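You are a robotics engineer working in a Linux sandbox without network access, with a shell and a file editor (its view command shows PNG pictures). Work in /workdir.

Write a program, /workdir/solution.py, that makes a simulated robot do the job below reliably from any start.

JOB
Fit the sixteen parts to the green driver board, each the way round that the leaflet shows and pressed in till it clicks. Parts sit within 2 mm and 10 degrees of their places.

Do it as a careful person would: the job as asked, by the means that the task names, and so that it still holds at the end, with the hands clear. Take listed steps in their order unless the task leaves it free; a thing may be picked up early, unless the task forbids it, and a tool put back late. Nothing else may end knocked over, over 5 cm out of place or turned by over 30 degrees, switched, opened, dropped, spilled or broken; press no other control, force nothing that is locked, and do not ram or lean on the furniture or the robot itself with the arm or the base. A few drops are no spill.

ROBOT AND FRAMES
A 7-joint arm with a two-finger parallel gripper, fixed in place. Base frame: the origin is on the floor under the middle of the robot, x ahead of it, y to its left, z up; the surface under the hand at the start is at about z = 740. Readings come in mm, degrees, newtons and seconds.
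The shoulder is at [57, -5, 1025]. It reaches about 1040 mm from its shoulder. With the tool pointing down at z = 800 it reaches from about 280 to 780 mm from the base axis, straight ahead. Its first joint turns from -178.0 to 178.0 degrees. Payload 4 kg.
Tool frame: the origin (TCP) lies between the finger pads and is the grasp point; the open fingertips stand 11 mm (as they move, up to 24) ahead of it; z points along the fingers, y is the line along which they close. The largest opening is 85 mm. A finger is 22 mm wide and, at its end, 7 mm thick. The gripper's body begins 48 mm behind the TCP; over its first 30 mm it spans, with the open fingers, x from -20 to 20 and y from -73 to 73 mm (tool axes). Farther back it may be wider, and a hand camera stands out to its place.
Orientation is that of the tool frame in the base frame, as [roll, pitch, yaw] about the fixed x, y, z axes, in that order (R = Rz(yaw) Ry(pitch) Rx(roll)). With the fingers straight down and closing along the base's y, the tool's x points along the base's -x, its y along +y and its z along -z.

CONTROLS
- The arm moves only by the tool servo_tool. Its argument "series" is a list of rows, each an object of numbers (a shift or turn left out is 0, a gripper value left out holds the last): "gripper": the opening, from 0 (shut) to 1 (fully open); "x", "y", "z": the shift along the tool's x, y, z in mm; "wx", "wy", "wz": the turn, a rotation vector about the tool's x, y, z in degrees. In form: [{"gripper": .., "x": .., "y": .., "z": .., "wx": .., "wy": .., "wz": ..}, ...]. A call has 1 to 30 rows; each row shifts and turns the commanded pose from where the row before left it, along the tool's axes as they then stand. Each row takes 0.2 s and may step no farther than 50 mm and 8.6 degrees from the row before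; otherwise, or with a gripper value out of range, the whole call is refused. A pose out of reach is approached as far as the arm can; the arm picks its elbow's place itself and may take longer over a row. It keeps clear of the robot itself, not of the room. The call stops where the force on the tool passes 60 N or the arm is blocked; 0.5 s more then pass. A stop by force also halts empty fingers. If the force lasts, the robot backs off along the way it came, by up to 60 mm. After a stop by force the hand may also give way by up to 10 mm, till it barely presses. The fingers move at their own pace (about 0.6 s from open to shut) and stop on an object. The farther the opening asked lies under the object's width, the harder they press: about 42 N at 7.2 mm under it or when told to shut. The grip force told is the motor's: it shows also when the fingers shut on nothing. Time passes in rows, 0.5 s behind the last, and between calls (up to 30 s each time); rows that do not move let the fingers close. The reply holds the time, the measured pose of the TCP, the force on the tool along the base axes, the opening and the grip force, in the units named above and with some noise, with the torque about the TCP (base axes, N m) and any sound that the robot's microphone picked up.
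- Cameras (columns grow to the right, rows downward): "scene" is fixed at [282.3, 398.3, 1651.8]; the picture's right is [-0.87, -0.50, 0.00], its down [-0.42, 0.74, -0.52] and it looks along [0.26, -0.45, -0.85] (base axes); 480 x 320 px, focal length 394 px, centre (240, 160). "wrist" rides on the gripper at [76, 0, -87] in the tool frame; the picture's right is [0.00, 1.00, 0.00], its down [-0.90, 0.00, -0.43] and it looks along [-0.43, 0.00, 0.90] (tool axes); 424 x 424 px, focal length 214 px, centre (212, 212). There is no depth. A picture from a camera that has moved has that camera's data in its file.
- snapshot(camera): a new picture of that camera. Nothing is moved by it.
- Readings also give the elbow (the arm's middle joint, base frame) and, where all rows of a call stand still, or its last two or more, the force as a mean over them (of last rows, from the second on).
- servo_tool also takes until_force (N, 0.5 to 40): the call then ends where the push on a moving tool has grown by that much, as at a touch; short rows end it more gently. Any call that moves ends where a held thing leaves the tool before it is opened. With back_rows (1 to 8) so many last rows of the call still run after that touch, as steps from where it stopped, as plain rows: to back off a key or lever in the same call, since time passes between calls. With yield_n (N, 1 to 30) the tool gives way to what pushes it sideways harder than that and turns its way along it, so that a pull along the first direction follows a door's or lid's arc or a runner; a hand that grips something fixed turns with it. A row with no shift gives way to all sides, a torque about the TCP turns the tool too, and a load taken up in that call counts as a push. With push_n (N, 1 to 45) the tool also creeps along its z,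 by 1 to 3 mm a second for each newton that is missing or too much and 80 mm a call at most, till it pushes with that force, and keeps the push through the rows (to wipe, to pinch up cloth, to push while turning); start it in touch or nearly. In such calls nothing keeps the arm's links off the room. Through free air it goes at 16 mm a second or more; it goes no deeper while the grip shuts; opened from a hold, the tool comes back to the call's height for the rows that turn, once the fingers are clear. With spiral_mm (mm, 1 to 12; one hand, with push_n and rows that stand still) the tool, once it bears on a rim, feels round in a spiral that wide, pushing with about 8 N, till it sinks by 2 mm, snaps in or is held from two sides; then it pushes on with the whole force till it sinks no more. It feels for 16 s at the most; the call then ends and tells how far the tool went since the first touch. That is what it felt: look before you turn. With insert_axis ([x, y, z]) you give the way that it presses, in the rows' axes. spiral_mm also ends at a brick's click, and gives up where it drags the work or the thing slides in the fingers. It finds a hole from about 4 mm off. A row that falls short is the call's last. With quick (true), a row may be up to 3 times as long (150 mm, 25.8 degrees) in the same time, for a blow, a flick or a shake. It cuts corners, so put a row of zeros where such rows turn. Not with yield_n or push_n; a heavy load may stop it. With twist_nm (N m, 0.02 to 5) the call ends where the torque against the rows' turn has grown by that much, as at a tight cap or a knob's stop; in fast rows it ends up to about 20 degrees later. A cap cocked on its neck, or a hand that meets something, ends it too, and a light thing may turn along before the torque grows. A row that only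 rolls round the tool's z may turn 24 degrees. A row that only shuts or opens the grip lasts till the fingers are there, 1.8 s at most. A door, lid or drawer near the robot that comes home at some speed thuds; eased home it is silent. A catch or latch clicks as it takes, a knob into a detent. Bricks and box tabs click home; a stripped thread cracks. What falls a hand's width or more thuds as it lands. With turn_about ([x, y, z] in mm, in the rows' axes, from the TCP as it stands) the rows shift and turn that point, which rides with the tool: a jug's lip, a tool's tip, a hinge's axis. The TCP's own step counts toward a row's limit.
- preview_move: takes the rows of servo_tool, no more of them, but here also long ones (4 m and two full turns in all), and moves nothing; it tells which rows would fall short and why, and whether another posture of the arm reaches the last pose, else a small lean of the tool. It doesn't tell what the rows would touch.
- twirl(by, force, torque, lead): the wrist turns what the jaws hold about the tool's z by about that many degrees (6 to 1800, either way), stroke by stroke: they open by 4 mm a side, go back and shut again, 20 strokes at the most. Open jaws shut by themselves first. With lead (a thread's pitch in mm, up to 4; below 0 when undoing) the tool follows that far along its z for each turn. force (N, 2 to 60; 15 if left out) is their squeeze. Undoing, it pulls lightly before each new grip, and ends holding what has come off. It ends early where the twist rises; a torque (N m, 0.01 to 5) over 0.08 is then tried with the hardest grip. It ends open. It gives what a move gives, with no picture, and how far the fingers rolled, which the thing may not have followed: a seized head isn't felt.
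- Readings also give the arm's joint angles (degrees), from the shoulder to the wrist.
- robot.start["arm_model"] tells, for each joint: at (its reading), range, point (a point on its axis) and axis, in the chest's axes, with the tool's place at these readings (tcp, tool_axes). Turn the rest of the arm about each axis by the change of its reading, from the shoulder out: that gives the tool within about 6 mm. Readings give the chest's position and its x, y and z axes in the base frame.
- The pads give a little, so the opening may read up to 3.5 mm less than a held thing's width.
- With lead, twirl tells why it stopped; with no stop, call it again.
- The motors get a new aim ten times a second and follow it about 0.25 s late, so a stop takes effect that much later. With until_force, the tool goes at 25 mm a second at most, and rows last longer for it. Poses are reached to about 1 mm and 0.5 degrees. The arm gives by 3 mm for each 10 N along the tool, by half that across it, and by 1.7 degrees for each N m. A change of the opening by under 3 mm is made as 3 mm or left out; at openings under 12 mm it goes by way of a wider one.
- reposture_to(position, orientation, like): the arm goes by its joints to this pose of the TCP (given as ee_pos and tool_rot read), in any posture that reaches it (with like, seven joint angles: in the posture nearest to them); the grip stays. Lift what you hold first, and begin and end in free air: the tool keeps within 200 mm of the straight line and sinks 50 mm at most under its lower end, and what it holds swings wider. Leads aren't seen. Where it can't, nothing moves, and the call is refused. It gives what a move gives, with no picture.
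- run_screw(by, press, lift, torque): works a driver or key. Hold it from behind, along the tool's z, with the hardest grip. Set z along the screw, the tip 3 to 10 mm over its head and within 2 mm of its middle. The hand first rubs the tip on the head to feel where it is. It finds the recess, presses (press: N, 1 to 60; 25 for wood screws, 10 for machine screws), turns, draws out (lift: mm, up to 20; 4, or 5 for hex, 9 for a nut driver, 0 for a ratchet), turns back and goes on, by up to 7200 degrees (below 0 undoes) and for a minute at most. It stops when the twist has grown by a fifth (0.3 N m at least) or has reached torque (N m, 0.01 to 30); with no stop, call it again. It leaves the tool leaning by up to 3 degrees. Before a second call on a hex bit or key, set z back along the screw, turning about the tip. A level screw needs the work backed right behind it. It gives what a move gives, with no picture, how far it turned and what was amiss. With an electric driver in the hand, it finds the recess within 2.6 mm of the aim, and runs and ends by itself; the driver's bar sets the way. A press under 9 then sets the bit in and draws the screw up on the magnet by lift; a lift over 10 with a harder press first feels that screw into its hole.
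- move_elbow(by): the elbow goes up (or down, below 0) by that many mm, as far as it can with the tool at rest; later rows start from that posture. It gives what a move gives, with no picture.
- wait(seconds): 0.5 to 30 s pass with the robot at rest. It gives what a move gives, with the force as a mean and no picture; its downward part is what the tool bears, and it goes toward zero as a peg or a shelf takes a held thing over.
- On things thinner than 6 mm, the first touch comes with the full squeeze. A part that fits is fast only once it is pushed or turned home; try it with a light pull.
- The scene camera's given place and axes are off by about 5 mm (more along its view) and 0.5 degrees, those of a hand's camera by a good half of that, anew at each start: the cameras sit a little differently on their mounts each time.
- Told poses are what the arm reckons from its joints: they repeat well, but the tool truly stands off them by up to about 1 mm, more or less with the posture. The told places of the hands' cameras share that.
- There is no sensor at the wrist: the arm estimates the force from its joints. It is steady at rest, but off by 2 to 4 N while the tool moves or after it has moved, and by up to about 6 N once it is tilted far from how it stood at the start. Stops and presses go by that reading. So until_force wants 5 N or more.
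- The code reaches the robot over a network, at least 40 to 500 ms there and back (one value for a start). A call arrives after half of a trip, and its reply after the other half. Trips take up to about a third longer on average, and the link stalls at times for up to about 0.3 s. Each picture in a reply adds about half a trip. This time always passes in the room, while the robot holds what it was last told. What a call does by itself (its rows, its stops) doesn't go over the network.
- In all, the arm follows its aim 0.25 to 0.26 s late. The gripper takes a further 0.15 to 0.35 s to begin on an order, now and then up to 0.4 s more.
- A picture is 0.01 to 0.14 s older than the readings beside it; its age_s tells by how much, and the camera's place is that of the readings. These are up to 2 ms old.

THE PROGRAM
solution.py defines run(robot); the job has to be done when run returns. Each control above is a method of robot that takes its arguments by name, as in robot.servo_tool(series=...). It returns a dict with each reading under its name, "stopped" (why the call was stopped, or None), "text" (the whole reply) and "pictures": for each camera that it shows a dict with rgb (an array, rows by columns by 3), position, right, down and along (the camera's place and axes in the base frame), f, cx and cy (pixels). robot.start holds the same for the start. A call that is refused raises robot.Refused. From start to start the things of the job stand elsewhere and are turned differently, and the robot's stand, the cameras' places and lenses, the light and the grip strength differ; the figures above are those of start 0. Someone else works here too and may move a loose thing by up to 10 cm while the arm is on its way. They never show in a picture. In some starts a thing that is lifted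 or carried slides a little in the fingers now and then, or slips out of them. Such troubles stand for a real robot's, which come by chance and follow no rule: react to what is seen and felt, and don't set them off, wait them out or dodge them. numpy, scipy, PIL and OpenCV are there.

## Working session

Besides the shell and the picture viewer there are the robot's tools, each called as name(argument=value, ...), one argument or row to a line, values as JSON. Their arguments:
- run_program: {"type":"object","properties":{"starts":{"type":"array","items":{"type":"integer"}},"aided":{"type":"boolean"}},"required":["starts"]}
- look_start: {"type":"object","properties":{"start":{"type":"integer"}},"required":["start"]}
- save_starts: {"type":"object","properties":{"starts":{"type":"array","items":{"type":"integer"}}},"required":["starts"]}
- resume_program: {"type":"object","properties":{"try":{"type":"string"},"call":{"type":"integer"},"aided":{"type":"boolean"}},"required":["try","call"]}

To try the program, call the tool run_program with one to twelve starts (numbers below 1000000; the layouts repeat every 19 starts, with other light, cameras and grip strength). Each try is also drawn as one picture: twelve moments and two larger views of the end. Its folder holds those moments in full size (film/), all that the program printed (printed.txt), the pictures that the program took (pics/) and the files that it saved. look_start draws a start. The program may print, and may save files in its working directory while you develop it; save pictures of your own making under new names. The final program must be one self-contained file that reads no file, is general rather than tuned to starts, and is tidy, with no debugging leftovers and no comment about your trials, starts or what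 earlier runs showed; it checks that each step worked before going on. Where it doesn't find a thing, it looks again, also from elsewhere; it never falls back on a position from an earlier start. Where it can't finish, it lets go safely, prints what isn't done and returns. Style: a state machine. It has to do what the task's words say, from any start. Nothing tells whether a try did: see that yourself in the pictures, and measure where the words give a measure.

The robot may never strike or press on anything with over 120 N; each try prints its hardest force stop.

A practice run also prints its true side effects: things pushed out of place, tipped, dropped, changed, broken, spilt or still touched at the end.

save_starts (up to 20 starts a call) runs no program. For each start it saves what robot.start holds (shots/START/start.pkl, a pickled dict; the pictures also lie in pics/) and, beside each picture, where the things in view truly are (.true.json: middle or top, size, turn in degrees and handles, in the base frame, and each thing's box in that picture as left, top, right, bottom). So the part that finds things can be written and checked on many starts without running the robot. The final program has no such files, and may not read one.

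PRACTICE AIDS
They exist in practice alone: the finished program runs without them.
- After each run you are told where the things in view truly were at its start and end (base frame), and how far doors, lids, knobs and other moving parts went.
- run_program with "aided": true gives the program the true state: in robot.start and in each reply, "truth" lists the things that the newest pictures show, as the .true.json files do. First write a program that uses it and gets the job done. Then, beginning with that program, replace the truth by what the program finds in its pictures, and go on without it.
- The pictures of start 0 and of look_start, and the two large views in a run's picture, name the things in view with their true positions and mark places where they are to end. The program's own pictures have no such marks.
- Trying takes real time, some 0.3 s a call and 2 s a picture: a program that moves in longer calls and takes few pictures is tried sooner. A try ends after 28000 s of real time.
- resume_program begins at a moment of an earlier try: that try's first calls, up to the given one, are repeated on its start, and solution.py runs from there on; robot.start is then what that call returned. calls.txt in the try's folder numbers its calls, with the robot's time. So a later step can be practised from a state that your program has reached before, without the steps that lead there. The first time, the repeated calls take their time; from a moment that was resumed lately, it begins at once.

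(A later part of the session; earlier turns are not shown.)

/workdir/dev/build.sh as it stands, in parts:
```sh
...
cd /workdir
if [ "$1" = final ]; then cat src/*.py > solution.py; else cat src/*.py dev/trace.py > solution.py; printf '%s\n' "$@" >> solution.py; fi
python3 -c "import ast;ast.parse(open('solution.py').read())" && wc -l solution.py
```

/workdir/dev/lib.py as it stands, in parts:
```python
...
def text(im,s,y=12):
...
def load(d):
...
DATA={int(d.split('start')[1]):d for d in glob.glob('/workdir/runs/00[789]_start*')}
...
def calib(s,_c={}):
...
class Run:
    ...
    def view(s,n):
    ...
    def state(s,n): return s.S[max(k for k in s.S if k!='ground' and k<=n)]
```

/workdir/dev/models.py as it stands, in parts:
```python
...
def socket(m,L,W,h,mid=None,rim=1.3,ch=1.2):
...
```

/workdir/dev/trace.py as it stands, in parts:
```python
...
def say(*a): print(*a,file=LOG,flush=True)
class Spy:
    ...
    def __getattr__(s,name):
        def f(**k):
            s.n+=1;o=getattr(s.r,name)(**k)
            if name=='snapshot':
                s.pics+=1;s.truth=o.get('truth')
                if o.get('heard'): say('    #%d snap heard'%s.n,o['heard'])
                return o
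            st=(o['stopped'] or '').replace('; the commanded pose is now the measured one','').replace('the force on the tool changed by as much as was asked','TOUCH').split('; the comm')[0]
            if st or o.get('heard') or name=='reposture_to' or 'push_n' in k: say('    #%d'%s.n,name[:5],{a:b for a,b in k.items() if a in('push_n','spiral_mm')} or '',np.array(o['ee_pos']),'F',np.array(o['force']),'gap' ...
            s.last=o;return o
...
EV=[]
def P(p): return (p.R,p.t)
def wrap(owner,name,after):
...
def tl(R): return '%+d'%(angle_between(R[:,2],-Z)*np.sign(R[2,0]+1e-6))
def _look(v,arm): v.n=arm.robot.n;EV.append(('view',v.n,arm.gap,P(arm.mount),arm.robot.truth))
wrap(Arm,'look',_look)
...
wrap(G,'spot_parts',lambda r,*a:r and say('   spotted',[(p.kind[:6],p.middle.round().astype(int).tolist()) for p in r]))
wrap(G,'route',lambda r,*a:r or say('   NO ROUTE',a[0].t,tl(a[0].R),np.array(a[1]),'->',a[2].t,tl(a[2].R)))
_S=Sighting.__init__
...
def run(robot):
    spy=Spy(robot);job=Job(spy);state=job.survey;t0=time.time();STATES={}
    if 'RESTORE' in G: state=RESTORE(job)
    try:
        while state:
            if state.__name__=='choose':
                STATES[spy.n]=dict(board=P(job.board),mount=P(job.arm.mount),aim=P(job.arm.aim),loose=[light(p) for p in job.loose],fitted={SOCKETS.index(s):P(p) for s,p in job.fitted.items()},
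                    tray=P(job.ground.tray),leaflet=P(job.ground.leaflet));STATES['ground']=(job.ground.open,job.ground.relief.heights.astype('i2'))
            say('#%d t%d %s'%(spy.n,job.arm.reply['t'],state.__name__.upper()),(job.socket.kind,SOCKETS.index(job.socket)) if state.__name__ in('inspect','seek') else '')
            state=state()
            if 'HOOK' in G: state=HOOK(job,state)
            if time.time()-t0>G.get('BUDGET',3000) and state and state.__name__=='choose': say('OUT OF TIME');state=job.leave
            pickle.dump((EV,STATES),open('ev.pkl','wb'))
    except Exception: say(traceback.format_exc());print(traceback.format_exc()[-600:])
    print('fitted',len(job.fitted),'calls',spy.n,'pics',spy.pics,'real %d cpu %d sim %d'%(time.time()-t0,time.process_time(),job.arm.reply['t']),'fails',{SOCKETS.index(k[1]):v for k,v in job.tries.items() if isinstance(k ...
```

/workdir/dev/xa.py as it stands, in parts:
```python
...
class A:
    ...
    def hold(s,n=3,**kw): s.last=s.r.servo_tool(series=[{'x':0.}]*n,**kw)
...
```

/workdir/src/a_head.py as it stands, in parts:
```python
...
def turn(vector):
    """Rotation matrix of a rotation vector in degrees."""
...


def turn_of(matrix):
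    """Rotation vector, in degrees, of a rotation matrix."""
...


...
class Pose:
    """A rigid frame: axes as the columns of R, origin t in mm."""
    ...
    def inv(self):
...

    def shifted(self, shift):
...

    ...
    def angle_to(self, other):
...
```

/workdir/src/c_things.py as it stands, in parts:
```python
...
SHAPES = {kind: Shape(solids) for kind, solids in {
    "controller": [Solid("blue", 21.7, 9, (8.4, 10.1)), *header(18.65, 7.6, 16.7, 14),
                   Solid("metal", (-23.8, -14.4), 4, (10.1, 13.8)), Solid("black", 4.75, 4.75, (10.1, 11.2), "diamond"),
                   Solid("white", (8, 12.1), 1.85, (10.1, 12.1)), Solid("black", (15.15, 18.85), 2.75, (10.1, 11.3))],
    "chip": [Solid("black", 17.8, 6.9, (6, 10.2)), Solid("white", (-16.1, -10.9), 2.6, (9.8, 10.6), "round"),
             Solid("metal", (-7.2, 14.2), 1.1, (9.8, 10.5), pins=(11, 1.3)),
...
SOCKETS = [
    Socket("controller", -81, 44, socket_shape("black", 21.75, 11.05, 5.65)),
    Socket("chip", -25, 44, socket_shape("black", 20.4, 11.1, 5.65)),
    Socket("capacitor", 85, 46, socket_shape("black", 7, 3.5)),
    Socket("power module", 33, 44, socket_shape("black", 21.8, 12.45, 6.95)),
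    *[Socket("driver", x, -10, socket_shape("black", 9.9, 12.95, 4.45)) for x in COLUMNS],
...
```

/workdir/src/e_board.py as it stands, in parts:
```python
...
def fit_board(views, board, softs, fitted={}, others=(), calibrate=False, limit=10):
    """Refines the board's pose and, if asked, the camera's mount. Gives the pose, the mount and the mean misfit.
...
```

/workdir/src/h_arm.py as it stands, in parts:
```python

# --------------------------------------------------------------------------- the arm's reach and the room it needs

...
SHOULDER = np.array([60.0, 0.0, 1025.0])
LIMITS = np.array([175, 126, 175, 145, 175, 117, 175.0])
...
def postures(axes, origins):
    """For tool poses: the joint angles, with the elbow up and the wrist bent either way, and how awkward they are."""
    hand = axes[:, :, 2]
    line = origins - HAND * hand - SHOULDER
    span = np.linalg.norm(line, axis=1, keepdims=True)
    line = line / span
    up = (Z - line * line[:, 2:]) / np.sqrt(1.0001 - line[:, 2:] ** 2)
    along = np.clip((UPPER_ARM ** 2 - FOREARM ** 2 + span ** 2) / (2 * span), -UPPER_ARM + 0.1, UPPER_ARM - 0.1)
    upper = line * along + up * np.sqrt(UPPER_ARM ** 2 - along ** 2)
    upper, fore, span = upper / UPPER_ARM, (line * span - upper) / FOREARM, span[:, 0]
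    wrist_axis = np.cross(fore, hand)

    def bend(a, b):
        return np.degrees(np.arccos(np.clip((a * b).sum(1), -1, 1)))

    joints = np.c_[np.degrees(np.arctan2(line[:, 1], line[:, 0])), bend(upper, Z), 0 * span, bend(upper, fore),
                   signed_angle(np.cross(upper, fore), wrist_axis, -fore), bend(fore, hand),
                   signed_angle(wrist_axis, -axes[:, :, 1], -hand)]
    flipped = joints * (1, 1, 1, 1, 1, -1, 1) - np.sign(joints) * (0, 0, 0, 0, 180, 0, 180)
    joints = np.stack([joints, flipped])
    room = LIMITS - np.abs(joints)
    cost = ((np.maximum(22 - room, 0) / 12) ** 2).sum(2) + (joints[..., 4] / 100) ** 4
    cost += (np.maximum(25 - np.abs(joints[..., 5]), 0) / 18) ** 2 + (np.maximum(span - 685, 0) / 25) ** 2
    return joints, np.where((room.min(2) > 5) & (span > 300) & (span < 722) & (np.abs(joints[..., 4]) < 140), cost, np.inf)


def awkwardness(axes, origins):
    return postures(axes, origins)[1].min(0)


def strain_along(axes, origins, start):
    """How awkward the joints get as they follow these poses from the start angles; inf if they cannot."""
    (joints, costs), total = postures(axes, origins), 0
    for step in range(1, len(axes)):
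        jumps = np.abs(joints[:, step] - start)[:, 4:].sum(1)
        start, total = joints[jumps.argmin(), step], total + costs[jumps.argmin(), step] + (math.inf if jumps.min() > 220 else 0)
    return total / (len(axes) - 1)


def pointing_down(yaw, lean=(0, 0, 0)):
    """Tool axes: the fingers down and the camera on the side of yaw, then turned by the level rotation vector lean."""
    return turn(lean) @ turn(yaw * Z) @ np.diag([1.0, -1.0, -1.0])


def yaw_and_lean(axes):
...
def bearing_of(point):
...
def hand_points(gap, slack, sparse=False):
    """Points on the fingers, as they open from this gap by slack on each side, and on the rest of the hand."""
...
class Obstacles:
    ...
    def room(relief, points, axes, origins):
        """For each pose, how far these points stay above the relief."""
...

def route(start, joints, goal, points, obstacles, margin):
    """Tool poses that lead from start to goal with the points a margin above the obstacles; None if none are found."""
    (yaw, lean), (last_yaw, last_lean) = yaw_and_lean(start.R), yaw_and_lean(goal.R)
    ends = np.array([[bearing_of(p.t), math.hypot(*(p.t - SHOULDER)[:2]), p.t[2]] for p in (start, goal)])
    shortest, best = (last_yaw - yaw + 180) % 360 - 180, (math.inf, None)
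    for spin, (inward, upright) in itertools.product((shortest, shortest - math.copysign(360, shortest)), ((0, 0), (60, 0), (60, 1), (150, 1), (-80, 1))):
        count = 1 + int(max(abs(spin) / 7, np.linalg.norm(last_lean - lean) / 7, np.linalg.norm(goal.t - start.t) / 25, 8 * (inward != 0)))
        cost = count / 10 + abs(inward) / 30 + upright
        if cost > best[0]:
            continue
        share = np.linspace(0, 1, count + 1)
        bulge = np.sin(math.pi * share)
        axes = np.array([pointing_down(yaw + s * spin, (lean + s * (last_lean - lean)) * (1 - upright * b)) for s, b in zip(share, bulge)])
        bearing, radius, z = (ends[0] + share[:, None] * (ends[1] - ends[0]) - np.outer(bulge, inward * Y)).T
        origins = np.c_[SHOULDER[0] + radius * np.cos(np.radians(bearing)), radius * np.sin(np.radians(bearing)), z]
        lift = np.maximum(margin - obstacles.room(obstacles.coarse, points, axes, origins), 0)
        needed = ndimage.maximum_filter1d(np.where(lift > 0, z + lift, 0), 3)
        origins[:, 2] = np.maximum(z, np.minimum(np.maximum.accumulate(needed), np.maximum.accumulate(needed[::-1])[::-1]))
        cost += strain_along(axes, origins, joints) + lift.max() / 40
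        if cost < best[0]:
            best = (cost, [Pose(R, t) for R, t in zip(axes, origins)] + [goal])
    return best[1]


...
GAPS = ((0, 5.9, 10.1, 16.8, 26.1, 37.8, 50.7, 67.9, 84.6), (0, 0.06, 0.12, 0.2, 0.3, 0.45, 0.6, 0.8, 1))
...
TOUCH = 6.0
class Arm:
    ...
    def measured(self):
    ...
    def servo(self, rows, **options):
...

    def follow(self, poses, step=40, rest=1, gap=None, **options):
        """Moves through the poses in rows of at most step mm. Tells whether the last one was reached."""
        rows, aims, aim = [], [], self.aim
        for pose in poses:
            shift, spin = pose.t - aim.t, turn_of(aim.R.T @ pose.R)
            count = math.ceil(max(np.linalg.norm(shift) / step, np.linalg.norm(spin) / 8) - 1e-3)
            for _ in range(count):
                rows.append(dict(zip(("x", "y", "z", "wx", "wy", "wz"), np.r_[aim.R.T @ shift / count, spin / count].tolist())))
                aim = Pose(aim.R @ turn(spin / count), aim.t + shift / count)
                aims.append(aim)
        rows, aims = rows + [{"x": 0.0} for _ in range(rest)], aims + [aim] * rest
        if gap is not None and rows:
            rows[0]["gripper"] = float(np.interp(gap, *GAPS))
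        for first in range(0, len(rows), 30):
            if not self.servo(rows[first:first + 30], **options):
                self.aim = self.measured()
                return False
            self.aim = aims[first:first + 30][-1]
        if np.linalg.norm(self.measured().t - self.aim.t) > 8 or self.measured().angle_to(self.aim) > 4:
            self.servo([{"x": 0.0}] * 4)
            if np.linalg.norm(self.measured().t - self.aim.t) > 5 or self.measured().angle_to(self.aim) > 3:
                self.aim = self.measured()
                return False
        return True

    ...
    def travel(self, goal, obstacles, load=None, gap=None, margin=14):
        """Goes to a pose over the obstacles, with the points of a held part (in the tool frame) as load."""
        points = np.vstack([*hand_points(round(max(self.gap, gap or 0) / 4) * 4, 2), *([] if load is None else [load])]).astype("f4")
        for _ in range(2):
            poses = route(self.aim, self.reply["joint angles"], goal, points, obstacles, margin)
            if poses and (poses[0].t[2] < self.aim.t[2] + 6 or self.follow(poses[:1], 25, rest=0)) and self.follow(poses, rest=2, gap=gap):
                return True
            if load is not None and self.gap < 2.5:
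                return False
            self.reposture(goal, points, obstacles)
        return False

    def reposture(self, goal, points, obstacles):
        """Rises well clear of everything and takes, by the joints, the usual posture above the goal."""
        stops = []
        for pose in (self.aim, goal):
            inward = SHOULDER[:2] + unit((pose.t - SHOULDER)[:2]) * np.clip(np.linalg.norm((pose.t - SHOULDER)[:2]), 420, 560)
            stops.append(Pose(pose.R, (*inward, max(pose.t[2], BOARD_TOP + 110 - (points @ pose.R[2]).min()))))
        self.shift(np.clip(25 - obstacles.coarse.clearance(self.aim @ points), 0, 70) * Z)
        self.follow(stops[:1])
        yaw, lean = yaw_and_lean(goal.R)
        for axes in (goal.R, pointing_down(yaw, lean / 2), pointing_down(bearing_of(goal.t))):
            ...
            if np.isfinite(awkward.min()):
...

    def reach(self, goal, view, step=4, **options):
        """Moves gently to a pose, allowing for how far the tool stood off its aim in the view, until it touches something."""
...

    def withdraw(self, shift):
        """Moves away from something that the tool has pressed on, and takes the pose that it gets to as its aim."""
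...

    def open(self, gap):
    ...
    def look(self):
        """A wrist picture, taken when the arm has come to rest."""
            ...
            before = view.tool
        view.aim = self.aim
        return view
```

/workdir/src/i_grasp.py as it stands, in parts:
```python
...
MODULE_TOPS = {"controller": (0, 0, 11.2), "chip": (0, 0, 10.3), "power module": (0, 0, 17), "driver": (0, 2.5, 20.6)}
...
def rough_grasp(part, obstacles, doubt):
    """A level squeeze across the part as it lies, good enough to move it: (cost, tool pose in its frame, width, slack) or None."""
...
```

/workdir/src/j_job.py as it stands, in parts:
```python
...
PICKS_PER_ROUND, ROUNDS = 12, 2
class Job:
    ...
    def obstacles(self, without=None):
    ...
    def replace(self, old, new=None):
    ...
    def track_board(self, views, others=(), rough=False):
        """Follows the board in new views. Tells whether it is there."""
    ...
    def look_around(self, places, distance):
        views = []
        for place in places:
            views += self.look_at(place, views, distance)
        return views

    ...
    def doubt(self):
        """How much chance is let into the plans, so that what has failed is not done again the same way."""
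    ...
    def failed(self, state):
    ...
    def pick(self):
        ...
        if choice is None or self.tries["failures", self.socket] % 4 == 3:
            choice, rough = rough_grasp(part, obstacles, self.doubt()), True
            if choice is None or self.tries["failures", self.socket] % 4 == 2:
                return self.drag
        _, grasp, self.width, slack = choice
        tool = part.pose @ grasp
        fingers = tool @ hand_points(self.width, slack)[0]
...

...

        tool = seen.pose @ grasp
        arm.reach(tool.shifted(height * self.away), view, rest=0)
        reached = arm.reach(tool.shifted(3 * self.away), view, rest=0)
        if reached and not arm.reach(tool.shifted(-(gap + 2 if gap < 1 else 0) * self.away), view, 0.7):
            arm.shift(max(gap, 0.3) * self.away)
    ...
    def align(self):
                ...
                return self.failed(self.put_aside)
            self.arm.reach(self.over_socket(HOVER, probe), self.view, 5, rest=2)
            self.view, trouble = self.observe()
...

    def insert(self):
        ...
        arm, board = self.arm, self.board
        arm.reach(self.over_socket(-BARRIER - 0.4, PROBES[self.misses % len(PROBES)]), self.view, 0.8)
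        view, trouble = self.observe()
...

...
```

```bash
cd /workdir && python3 - <<'E'
def sub(p,a,b,n=1):
    s=open(p).read();assert s.count(a)>=1,(p,a);open(p,'w').write(s.replace(a,b) if n==0 else s.replace(a,b,n))
def between(p,a,b,new):
    s=open(p).read();i=s.index(a);j=s.index(b,i);open(p,'w').write(s[:i]+new+s[j:])
import builtins
open('dev/ed.py','w').write('''def sub(p,a,b,n=1):
    p='/workdir/'+p;s=open(p).read();assert s.count(a)>=1,(p,a);open(p,'w').write(s.replace(a,b) if n==0 else s.replace(a,b,n))
def between(p,a,b,new):
    p='/workdir/'+p;s=open(p).read();i=s.index(a);j=s.index(b,i) if b else len(s);open(p,'w').write(s[:i]+new+s[j:])
''')
h='src/h_arm.py'
between(h,'    room = LIMITS - np.abs(joints)','def awkwardness','''    room = LIMITS - np.abs(joints)
    bent = np.minimum(np.abs(joints[..., 5:6]) / 25, 1)
    room[..., 4::2] = room[..., 4::2] * bent + 25 * (1 - bent)
    cost = ((np.maximum(22 - room, 0) / 12) ** 2).sum(2) + (bent[..., 0] * joints[..., 4] / 110) ** 4
    cost += 2 * (1 - bent[..., 0]) + (np.maximum(span - 685, 0) / 25) ** 2
    return joints, np.where((room.min(2) > 5) & (span > 300) & (span < 722), cost, np.inf)


''')
between(h,'def strain_along','def pointing_down','''def strain_along(axes, origins, start):
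    """How awkward the joints get as they follow these poses from the start angles."""
    (joints, costs), total = postures(axes, origins), 0
    for step in range(1, len(axes)):
        jumps = np.abs(joints[:, step] - start)[:, 4:].sum(1)
        start, total = joints[jumps.argmin(), step], total + min(costs[jumps.argmin(), step], 25) / (len(axes) - 1) + 12 * (jumps.min() > 220)
    return total


''')
between(h,'def route(','# ---------------------------------------------------------------------------'+' moving','''def routes(start, joints, goal, points, obstacles, margin):
    """Lists of tool poses that lead from start to goal with the points a margin above the obstacles, the easiest first."""
    (yaw, lean), (last_yaw, last_lean) = yaw_and_lean(start.R), yaw_and_lean(goal.R)
    ends = np.array([[bearing_of(p.t), math.hypot(*(p.t - SHOULDER)[:2]), p.t[2]] for p in (start, goal)])
    shortest, options = (last_yaw - yaw + 180) % 360 - 180, []
    for spin, (inward, upright) in itertools.product((shortest, shortest - math.copysign(360, shortest)), ((0, 0), (60, 1), (150, 1), (-80, 1))):
        count = 1 + int(max(abs(spin) / 7, np.linalg.norm(last_lean - lean) / 7, np.linalg.norm(goal.t - start.t) / 25, 8 * (inward != 0)))
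        share = np.linspace(0, 1, count + 1)
        bulge = np.sin(math.pi * share)
        axes = np.array([pointing_down(yaw + s * spin, (lean + s * (last_lean - lean)) * (1 - upright * b)) for s, b in zip(share, bulge)])
        bearing, radius, z = (ends[0] + share[:, None] * (ends[1] - ends[0]) - np.outer(bulge, inward * Y)).T
        origins = np.c_[SHOULDER[0] + radius * np.cos(np.radians(bearing)), radius * np.sin(np.radians(bearing)), z]
        options.append((count / 10 + abs(inward) / 30 + upright + strain_along(axes, origins, joints), axes, origins))
    for _, axes, origins in sorted(options, key=lambda option: option[0]):
        lift = np.maximum(margin - obstacles.room(obstacles.coarse, points, axes, origins), 0)
        needed = ndimage.maximum_filter1d(np.where(lift > 0, origins[:, 2] + lift, 0), 3)
        origins[:, 2] = np.maximum(origins[:, 2], np.minimum(np.maximum.accumulate(needed), np.maximum.accumulate(needed[::-1])[::-1]))
        if lift.max() < 250:
            yield [Pose(R, t) for R, t in zip(axes, origins)] + [goal]


''')
between(h,'    def follow(','    def reposture(','''    def rows(self, poses, step, angle=8):
        """Rows of at most step mm that lead through the poses, in tenths as the robot takes them, and the aim after each."""
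        rows, aims = [], [self.aim]
        for pose in poses:
            count = math.ceil(max(np.linalg.norm(pose.t - aims[-1].t) / step, aims[-1].angle_to(pose) / angle) - 0.02)
            for left in range(count, 0, -1):
                rest = aims[-1].inv() @ pose
                row = np.round(np.r_[rest.t, turn_of(rest.R)] / left, 1)
                rows.append(dict(zip(("x", "y", "z", "wx", "wy", "wz"), row.tolist())))
                aims.append(aims[-1] @ Pose(turn(row[3:]), row[:3]))
        return rows, aims

    def can_follow(self, poses):
        stride = 1 + len(poses) // 28
        rows = self.rows(poses[::-stride][::-1], 500, 90)[0]
        with contextlib.suppress(self.robot.Refused):
            return not rows or "short" not in self.robot.preview_move(series=rows)["text"]
        return False

    def follow(self, poses, step=40, rest=1, gap=None, **options):
        """Moves through the poses and rests for some rows. Tells whether the last one was reached."""
        rows, aims = self.rows(poses, step)
        rows, aims = rows + [{"x": 0.0} for _ in range(rest)], aims[1:] + aims[-1:] * rest
        if gap is not None and rows:
            rows[0]["gripper"] = float(np.interp(gap, *GAPS))
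        for first in range(0, len(rows), 30):
            if not self.servo(rows[first:first + 30], **options):
                self.aim = self.measured()
                return False
            self.aim = aims[first:first + 30][-1]
        if rest > 1 and np.linalg.norm(self.measured().t - self.aim.t) > 2 or self.measured().angle_to(self.aim) > 4:
            self.servo([{"x": 0.0}] * 3)
        error = self.aim.inv() @ self.measured()
        if np.linalg.norm(error.t) > (5 if rest > 1 else 12) or error.angle_to(Pose()) > 4:
            self.aim = self.measured()
            return False
        if rest > 1 and not options:
            self.aim = self.aim @ Pose(turn(turn_of(error.R) / 3), error.t / 3)
        return True

    def shift(self, shift, step=15, **options):
        return self.follow([self.aim.shifted(shift)], step, **options)

    def travel(self, goal, obstacles, load=None, gap=None, margin=14):
        """Goes to a pose over the obstacles, with the points of a held part (in the tool frame) as load."""
        points = np.vstack([*hand_points(round(max(self.gap, gap or 0) / 4) * 4, 2), *([] if load is None else [load])]).astype("f4")
        for last in (False, True):
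            poses = next(filter(self.can_follow, itertools.islice(routes(self.aim, self.reply["joint angles"], goal, points, obstacles, margin), 4)), None)
            if poses and (poses[0].t[2] < self.aim.t[2] + 6 or self.follow(poses[:1], 25, rest=0)) and self.follow(poses, rest=2, gap=gap):
                return True
            if last or load is not None and self.gap < 2.5:
                return False
            self.reposture(goal, points, obstacles)

''')
between(h,'    def reach(','    def withdraw','''    def reach(self, goal, step=4, **options):
        """Moves gently to a pose, until it touches something."""
        return self.follow([goal], step, until_force=TOUCH, **options)

    def trim(self, goal, point):
        """Brings a point of the tool frame level with its place at the goal. The arm moves in steps of a mm, so tilts do the rest."""
        for _ in range(4):
            tool = self.measured()
            error, lever = (goal @ point - tool @ point) * (1, 1, 0), tool.R[2] @ point
            if np.linalg.norm(error) < 0.16:
                break
            if np.linalg.norm((goal.t - tool.t)[:2]) > 0.75:
                self.reach(Pose(goal.R, self.aim.t + (goal.t - tool.t) * (0.8, 0.8, 0)), rest=2)
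            elif abs(lever) > 12:
                self.reach(Pose(turn(np.degrees(np.cross(Z, error) / lever)) @ self.aim.R, self.aim.t), rest=2)

''')
sub(h,'        view.aim = self.aim\n','')
j='src/j_job.py'
sub(j,', view, rest=0)',', rest=0)',0);sub(j,', view, 0.7)',', 0.7)',0);sub(j,'probe), self.view, 5, rest=2)','probe), 5, rest=2)');sub(j,']), self.view, 0.8)',']), 0.8)')
sub(j,"""            choice, rough = rough_grasp(part, obstacles, self.doubt()), True
            if choice is None or self.tries["failures", self.socket] % 4 == 2:
                return self.drag
""","""            choice, rough = rough_grasp(part, obstacles, self.doubt()), True
            if choice is None or self.tries["failures", self.socket] % 4 == 2:
                return self.drag
            self.failed(None)
""")
sub(j,'''        views = []
        for count in range(1, 7):
''','''        if self.tries[self.socket] >= PICKS_PER_ROUND * self.round:
            return self.choose
        views = []
        for count in range(1, 7):
''')
sub('dev/trace.py',"wrap(G,'route',lambda r,*a:r or say('   NO ROUTE',a[0].t,tl(a[0].R),np.array(a[1]),'->',a[2].t,tl(a[2].R)))","wrap(Arm,'can_follow',lambda r,arm,poses:r or say('   cannot',arm.aim.t,tl(arm.aim.R),np.array(arm.reply['joint angles']),'->',poses[-1].t,tl(poses[-1].R),arm.robot.text[17:90]))")
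sub('dev/trace.py',"            st=(o['stopped']","            if name=='preview_move': s.text=o['text'];return o\n            st=(o['stopped']")
sub('dev/trace.py'," and state and state.__name__=='choose': say('OUT OF TIME')"," and state and state.__name__ in('choose','inspect','seek','survey'): say('OUT OF TIME')")
sub('dev/trace.py',"def _look(v,arm): v.n=arm.robot.n;","def _look(v,arm): v.n=arm.robot.n;v.force=arm.reply['force'];")
E
cat > dev/x_scan.py <<'E'
ONLY={}
def scan(job):
    arm=job.arm;hold=job.prior;so=job.socket;B=job.board;kind=so.kind;res=[]
    def probe(dx,dy,tag):
        g=B@Pose(job.twin,so.mouth.t+(dx,dy,2.2))@hold.inv();arm.reach(g,3,rest=2);h=(B@so.mouth).inv()@(arm.measured()@hold)
        free=arm.reach(g.shifted(-7.2*Z),.8,rest=1);v=arm.look();o=(B@so.mouth).inv()@(v.tool@hold)
        b,_,mis=fit_board([v],B,(1.5,1,.7,.7),job.fitted,[(SHAPES[kind],v.tool@hold)]);o2=(b@so.mouth).inv()@(v.tool@hold);t=[x for x in arm.robot.truth or [] if np.linalg.norm(np.array(x['centre'])-v.tool@hold@SHAPES[kind].middle)<9]
        say('   scan #%d'%v.n,'hover',np.round(h.t[:2],2),'stop',np.round(o.t,2).tolist(),'vs board',np.round(o2.t,2).tolist(),turn_of(b.R@B.R.T),'FREE' if free else '',t and t[0]['foot_top_z'])
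        EV.append(('scan',v.n,kind,P(o),P(b),P(hold),P(h),free));res.append((o.t[2],h.t[0],h.t[1]))
        arm.follow([Pose(g.R,(*arm.aim.t[:2],g.t[2]))],2,rest=1)
    for dx in (0,.5,-.5,1,-1,1.5,-1.5,2.2,-2.2): probe(dx,0,'x')
    r=np.array(res);bx=r[r[:,0]<r[:,0].min()+.7,1].mean()
    for dy in (.7,-.7,1.4,-1.4,2.1,-2.1): probe(bx,dy,'y')
    r=np.array(res);deep=r[r[:,0]<r[:,0].min()+.7];bx,by=deep[:,1].mean(),deep[:,2].mean();say('   best',bx,by,r[:,0].min())
    job.hold=hold;v=arm.look();job.track_board([v],[(SHAPES[kind],v.tool@hold)]);B=job.board
    g=B@Pose(job.twin,so.mouth.t+(bx,by,2.2))@hold.inv();arm.reach(g,3,rest=2);arm.trim(g,hold.t);say('   trimmed',((B@so.mouth).inv()@(arm.measured()@hold)).t)
    arm.shift(-7.2*Z,.8,until_force=TOUCH);say('   down',((B@so.mouth).inv()@(arm.measured()@hold)).t)
    return job.release if kind in MODULE_TOPS else job.seat
def HOOK(job,state):
    n=state and state.__name__
    if n=='choose' and not hasattr(job,'only'):
        job.only=min(PLAN,key=lambda k:np.linalg.norm(np.array(k)-job.board.t[:2]));job.only=PLAN[job.only];say('ONLY',job.only)
        for i,s in enumerate(SOCKETS):
            if i not in job.only: job.tries[s]=99
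    if n=='weigh': job.prior=job.gripped;EV.append(('prior',job.arm.robot.n,job.socket.kind,P(job.prior),P(job.part.pose) if job.part else None))
    if n=='align' and not job.tries['scanned',job.socket]:
        job.tries['scanned',job.socket]=1
        f=lambda:scan(job);f.__name__='scan';return f
    return state
E
python3 - <<'E'
exec(open('/workdir/dev/lib.py').read())
for s in sorted(DATA):
    b,m=calib(s);D=load(DATA[s]);print(s%19,b.t[:2].round(),round(math.degrees(math.atan2(b.R[1,0],b.R[0,0]))),end=' | ')
E
```

```text
0 [ 515. -128.] 59 | 1 [587. 144.] 100 | 2 [504. -24.] 117 | 3 [644.  37.] 178 | 4 [536. -32.] 9 | 5 [494. -11.] -158 | 6 [564.  56.] 20 | 7 [590.  87.] 24 | 8 [597. -59.] 180 | 9 [619. 142.] -14 | 10 [587. -11.] -166 | 11 [590.  86.] -90 | 12 [522. -56.] 68 | 13 [579. -82.] -16 | 14 [579.  98.] -169 | 15 [585. -22.] -178 | 16 [525.  11.] 150 | 17 [565.  35.] 0 | 18 [506. 141.] -176 | 
```

```bash
cd /workdir && ls && wc -l src/*.py && cat dev/build.sh
```

```text
dev
dump.py
pics
runs
shots
solution.py
src
start0
IK posture() in src/g_arm.py matches robot to 2deg; reposture_to(like=) works (20deg/s, settles). Servo line lags ~2-3mm at reply when arm is stretched. Keep prints SHORT in runs (tool output echoes them); write logs to files. ~3 min real per 75 pictures.
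Tray 700x300 with 2 pink pads fixed; glare can whiten parts. Dataset runs (dev/e5.py, load(dir) in dev/lib.py): runs/007_*, 008_*, 009_*.
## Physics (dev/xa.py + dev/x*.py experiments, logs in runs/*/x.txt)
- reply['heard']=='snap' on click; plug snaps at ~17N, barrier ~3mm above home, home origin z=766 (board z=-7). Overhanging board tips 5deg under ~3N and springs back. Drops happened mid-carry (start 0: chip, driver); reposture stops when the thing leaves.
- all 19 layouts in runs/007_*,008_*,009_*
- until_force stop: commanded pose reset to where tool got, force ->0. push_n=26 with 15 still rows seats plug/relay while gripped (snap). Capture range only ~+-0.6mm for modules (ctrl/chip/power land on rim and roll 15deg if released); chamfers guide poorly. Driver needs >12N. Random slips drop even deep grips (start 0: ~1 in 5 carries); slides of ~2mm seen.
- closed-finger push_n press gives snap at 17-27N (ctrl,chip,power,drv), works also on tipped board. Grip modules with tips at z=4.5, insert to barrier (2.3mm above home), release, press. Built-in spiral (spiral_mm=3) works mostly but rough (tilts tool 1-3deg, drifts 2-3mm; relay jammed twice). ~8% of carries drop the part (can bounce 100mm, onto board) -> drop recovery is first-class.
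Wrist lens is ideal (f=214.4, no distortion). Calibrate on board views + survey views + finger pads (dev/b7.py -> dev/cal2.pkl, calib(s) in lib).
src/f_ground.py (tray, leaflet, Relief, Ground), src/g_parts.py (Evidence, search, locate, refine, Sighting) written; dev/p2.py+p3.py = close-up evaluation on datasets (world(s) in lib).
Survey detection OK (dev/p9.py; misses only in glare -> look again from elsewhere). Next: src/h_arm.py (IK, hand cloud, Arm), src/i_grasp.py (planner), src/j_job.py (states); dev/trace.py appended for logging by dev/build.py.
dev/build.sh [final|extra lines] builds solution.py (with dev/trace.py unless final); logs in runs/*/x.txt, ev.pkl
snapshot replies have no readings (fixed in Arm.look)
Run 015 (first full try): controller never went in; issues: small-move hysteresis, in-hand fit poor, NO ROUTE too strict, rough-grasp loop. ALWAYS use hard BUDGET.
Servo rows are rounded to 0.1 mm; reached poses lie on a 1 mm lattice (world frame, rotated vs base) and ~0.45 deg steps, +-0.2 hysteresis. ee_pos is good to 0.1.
    82 src/a_head.py
   129 src/b_shape.py
    85 src/c_things.py
   182 src/d_fit.py
   135 src/e_board.py
   120 src/f_ground.py
   332 src/g_parts.py
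   278 src/h_arm.py
   260 src/i_grasp.py
   477 src/j_job.py
  2080 total
#!/bin/bash
# usage: build.sh [final | extra python lines]
cd /workdir
if [ "$1" = final ]; then cat src/*.py > solution.py; else cat src/*.py dev/trace.py > solution.py; printf '%s\n' "$@" >> solution.py; fi
python3 -c "import ast;ast.parse(open('solution.py').read())" && wc -l solution.py
```

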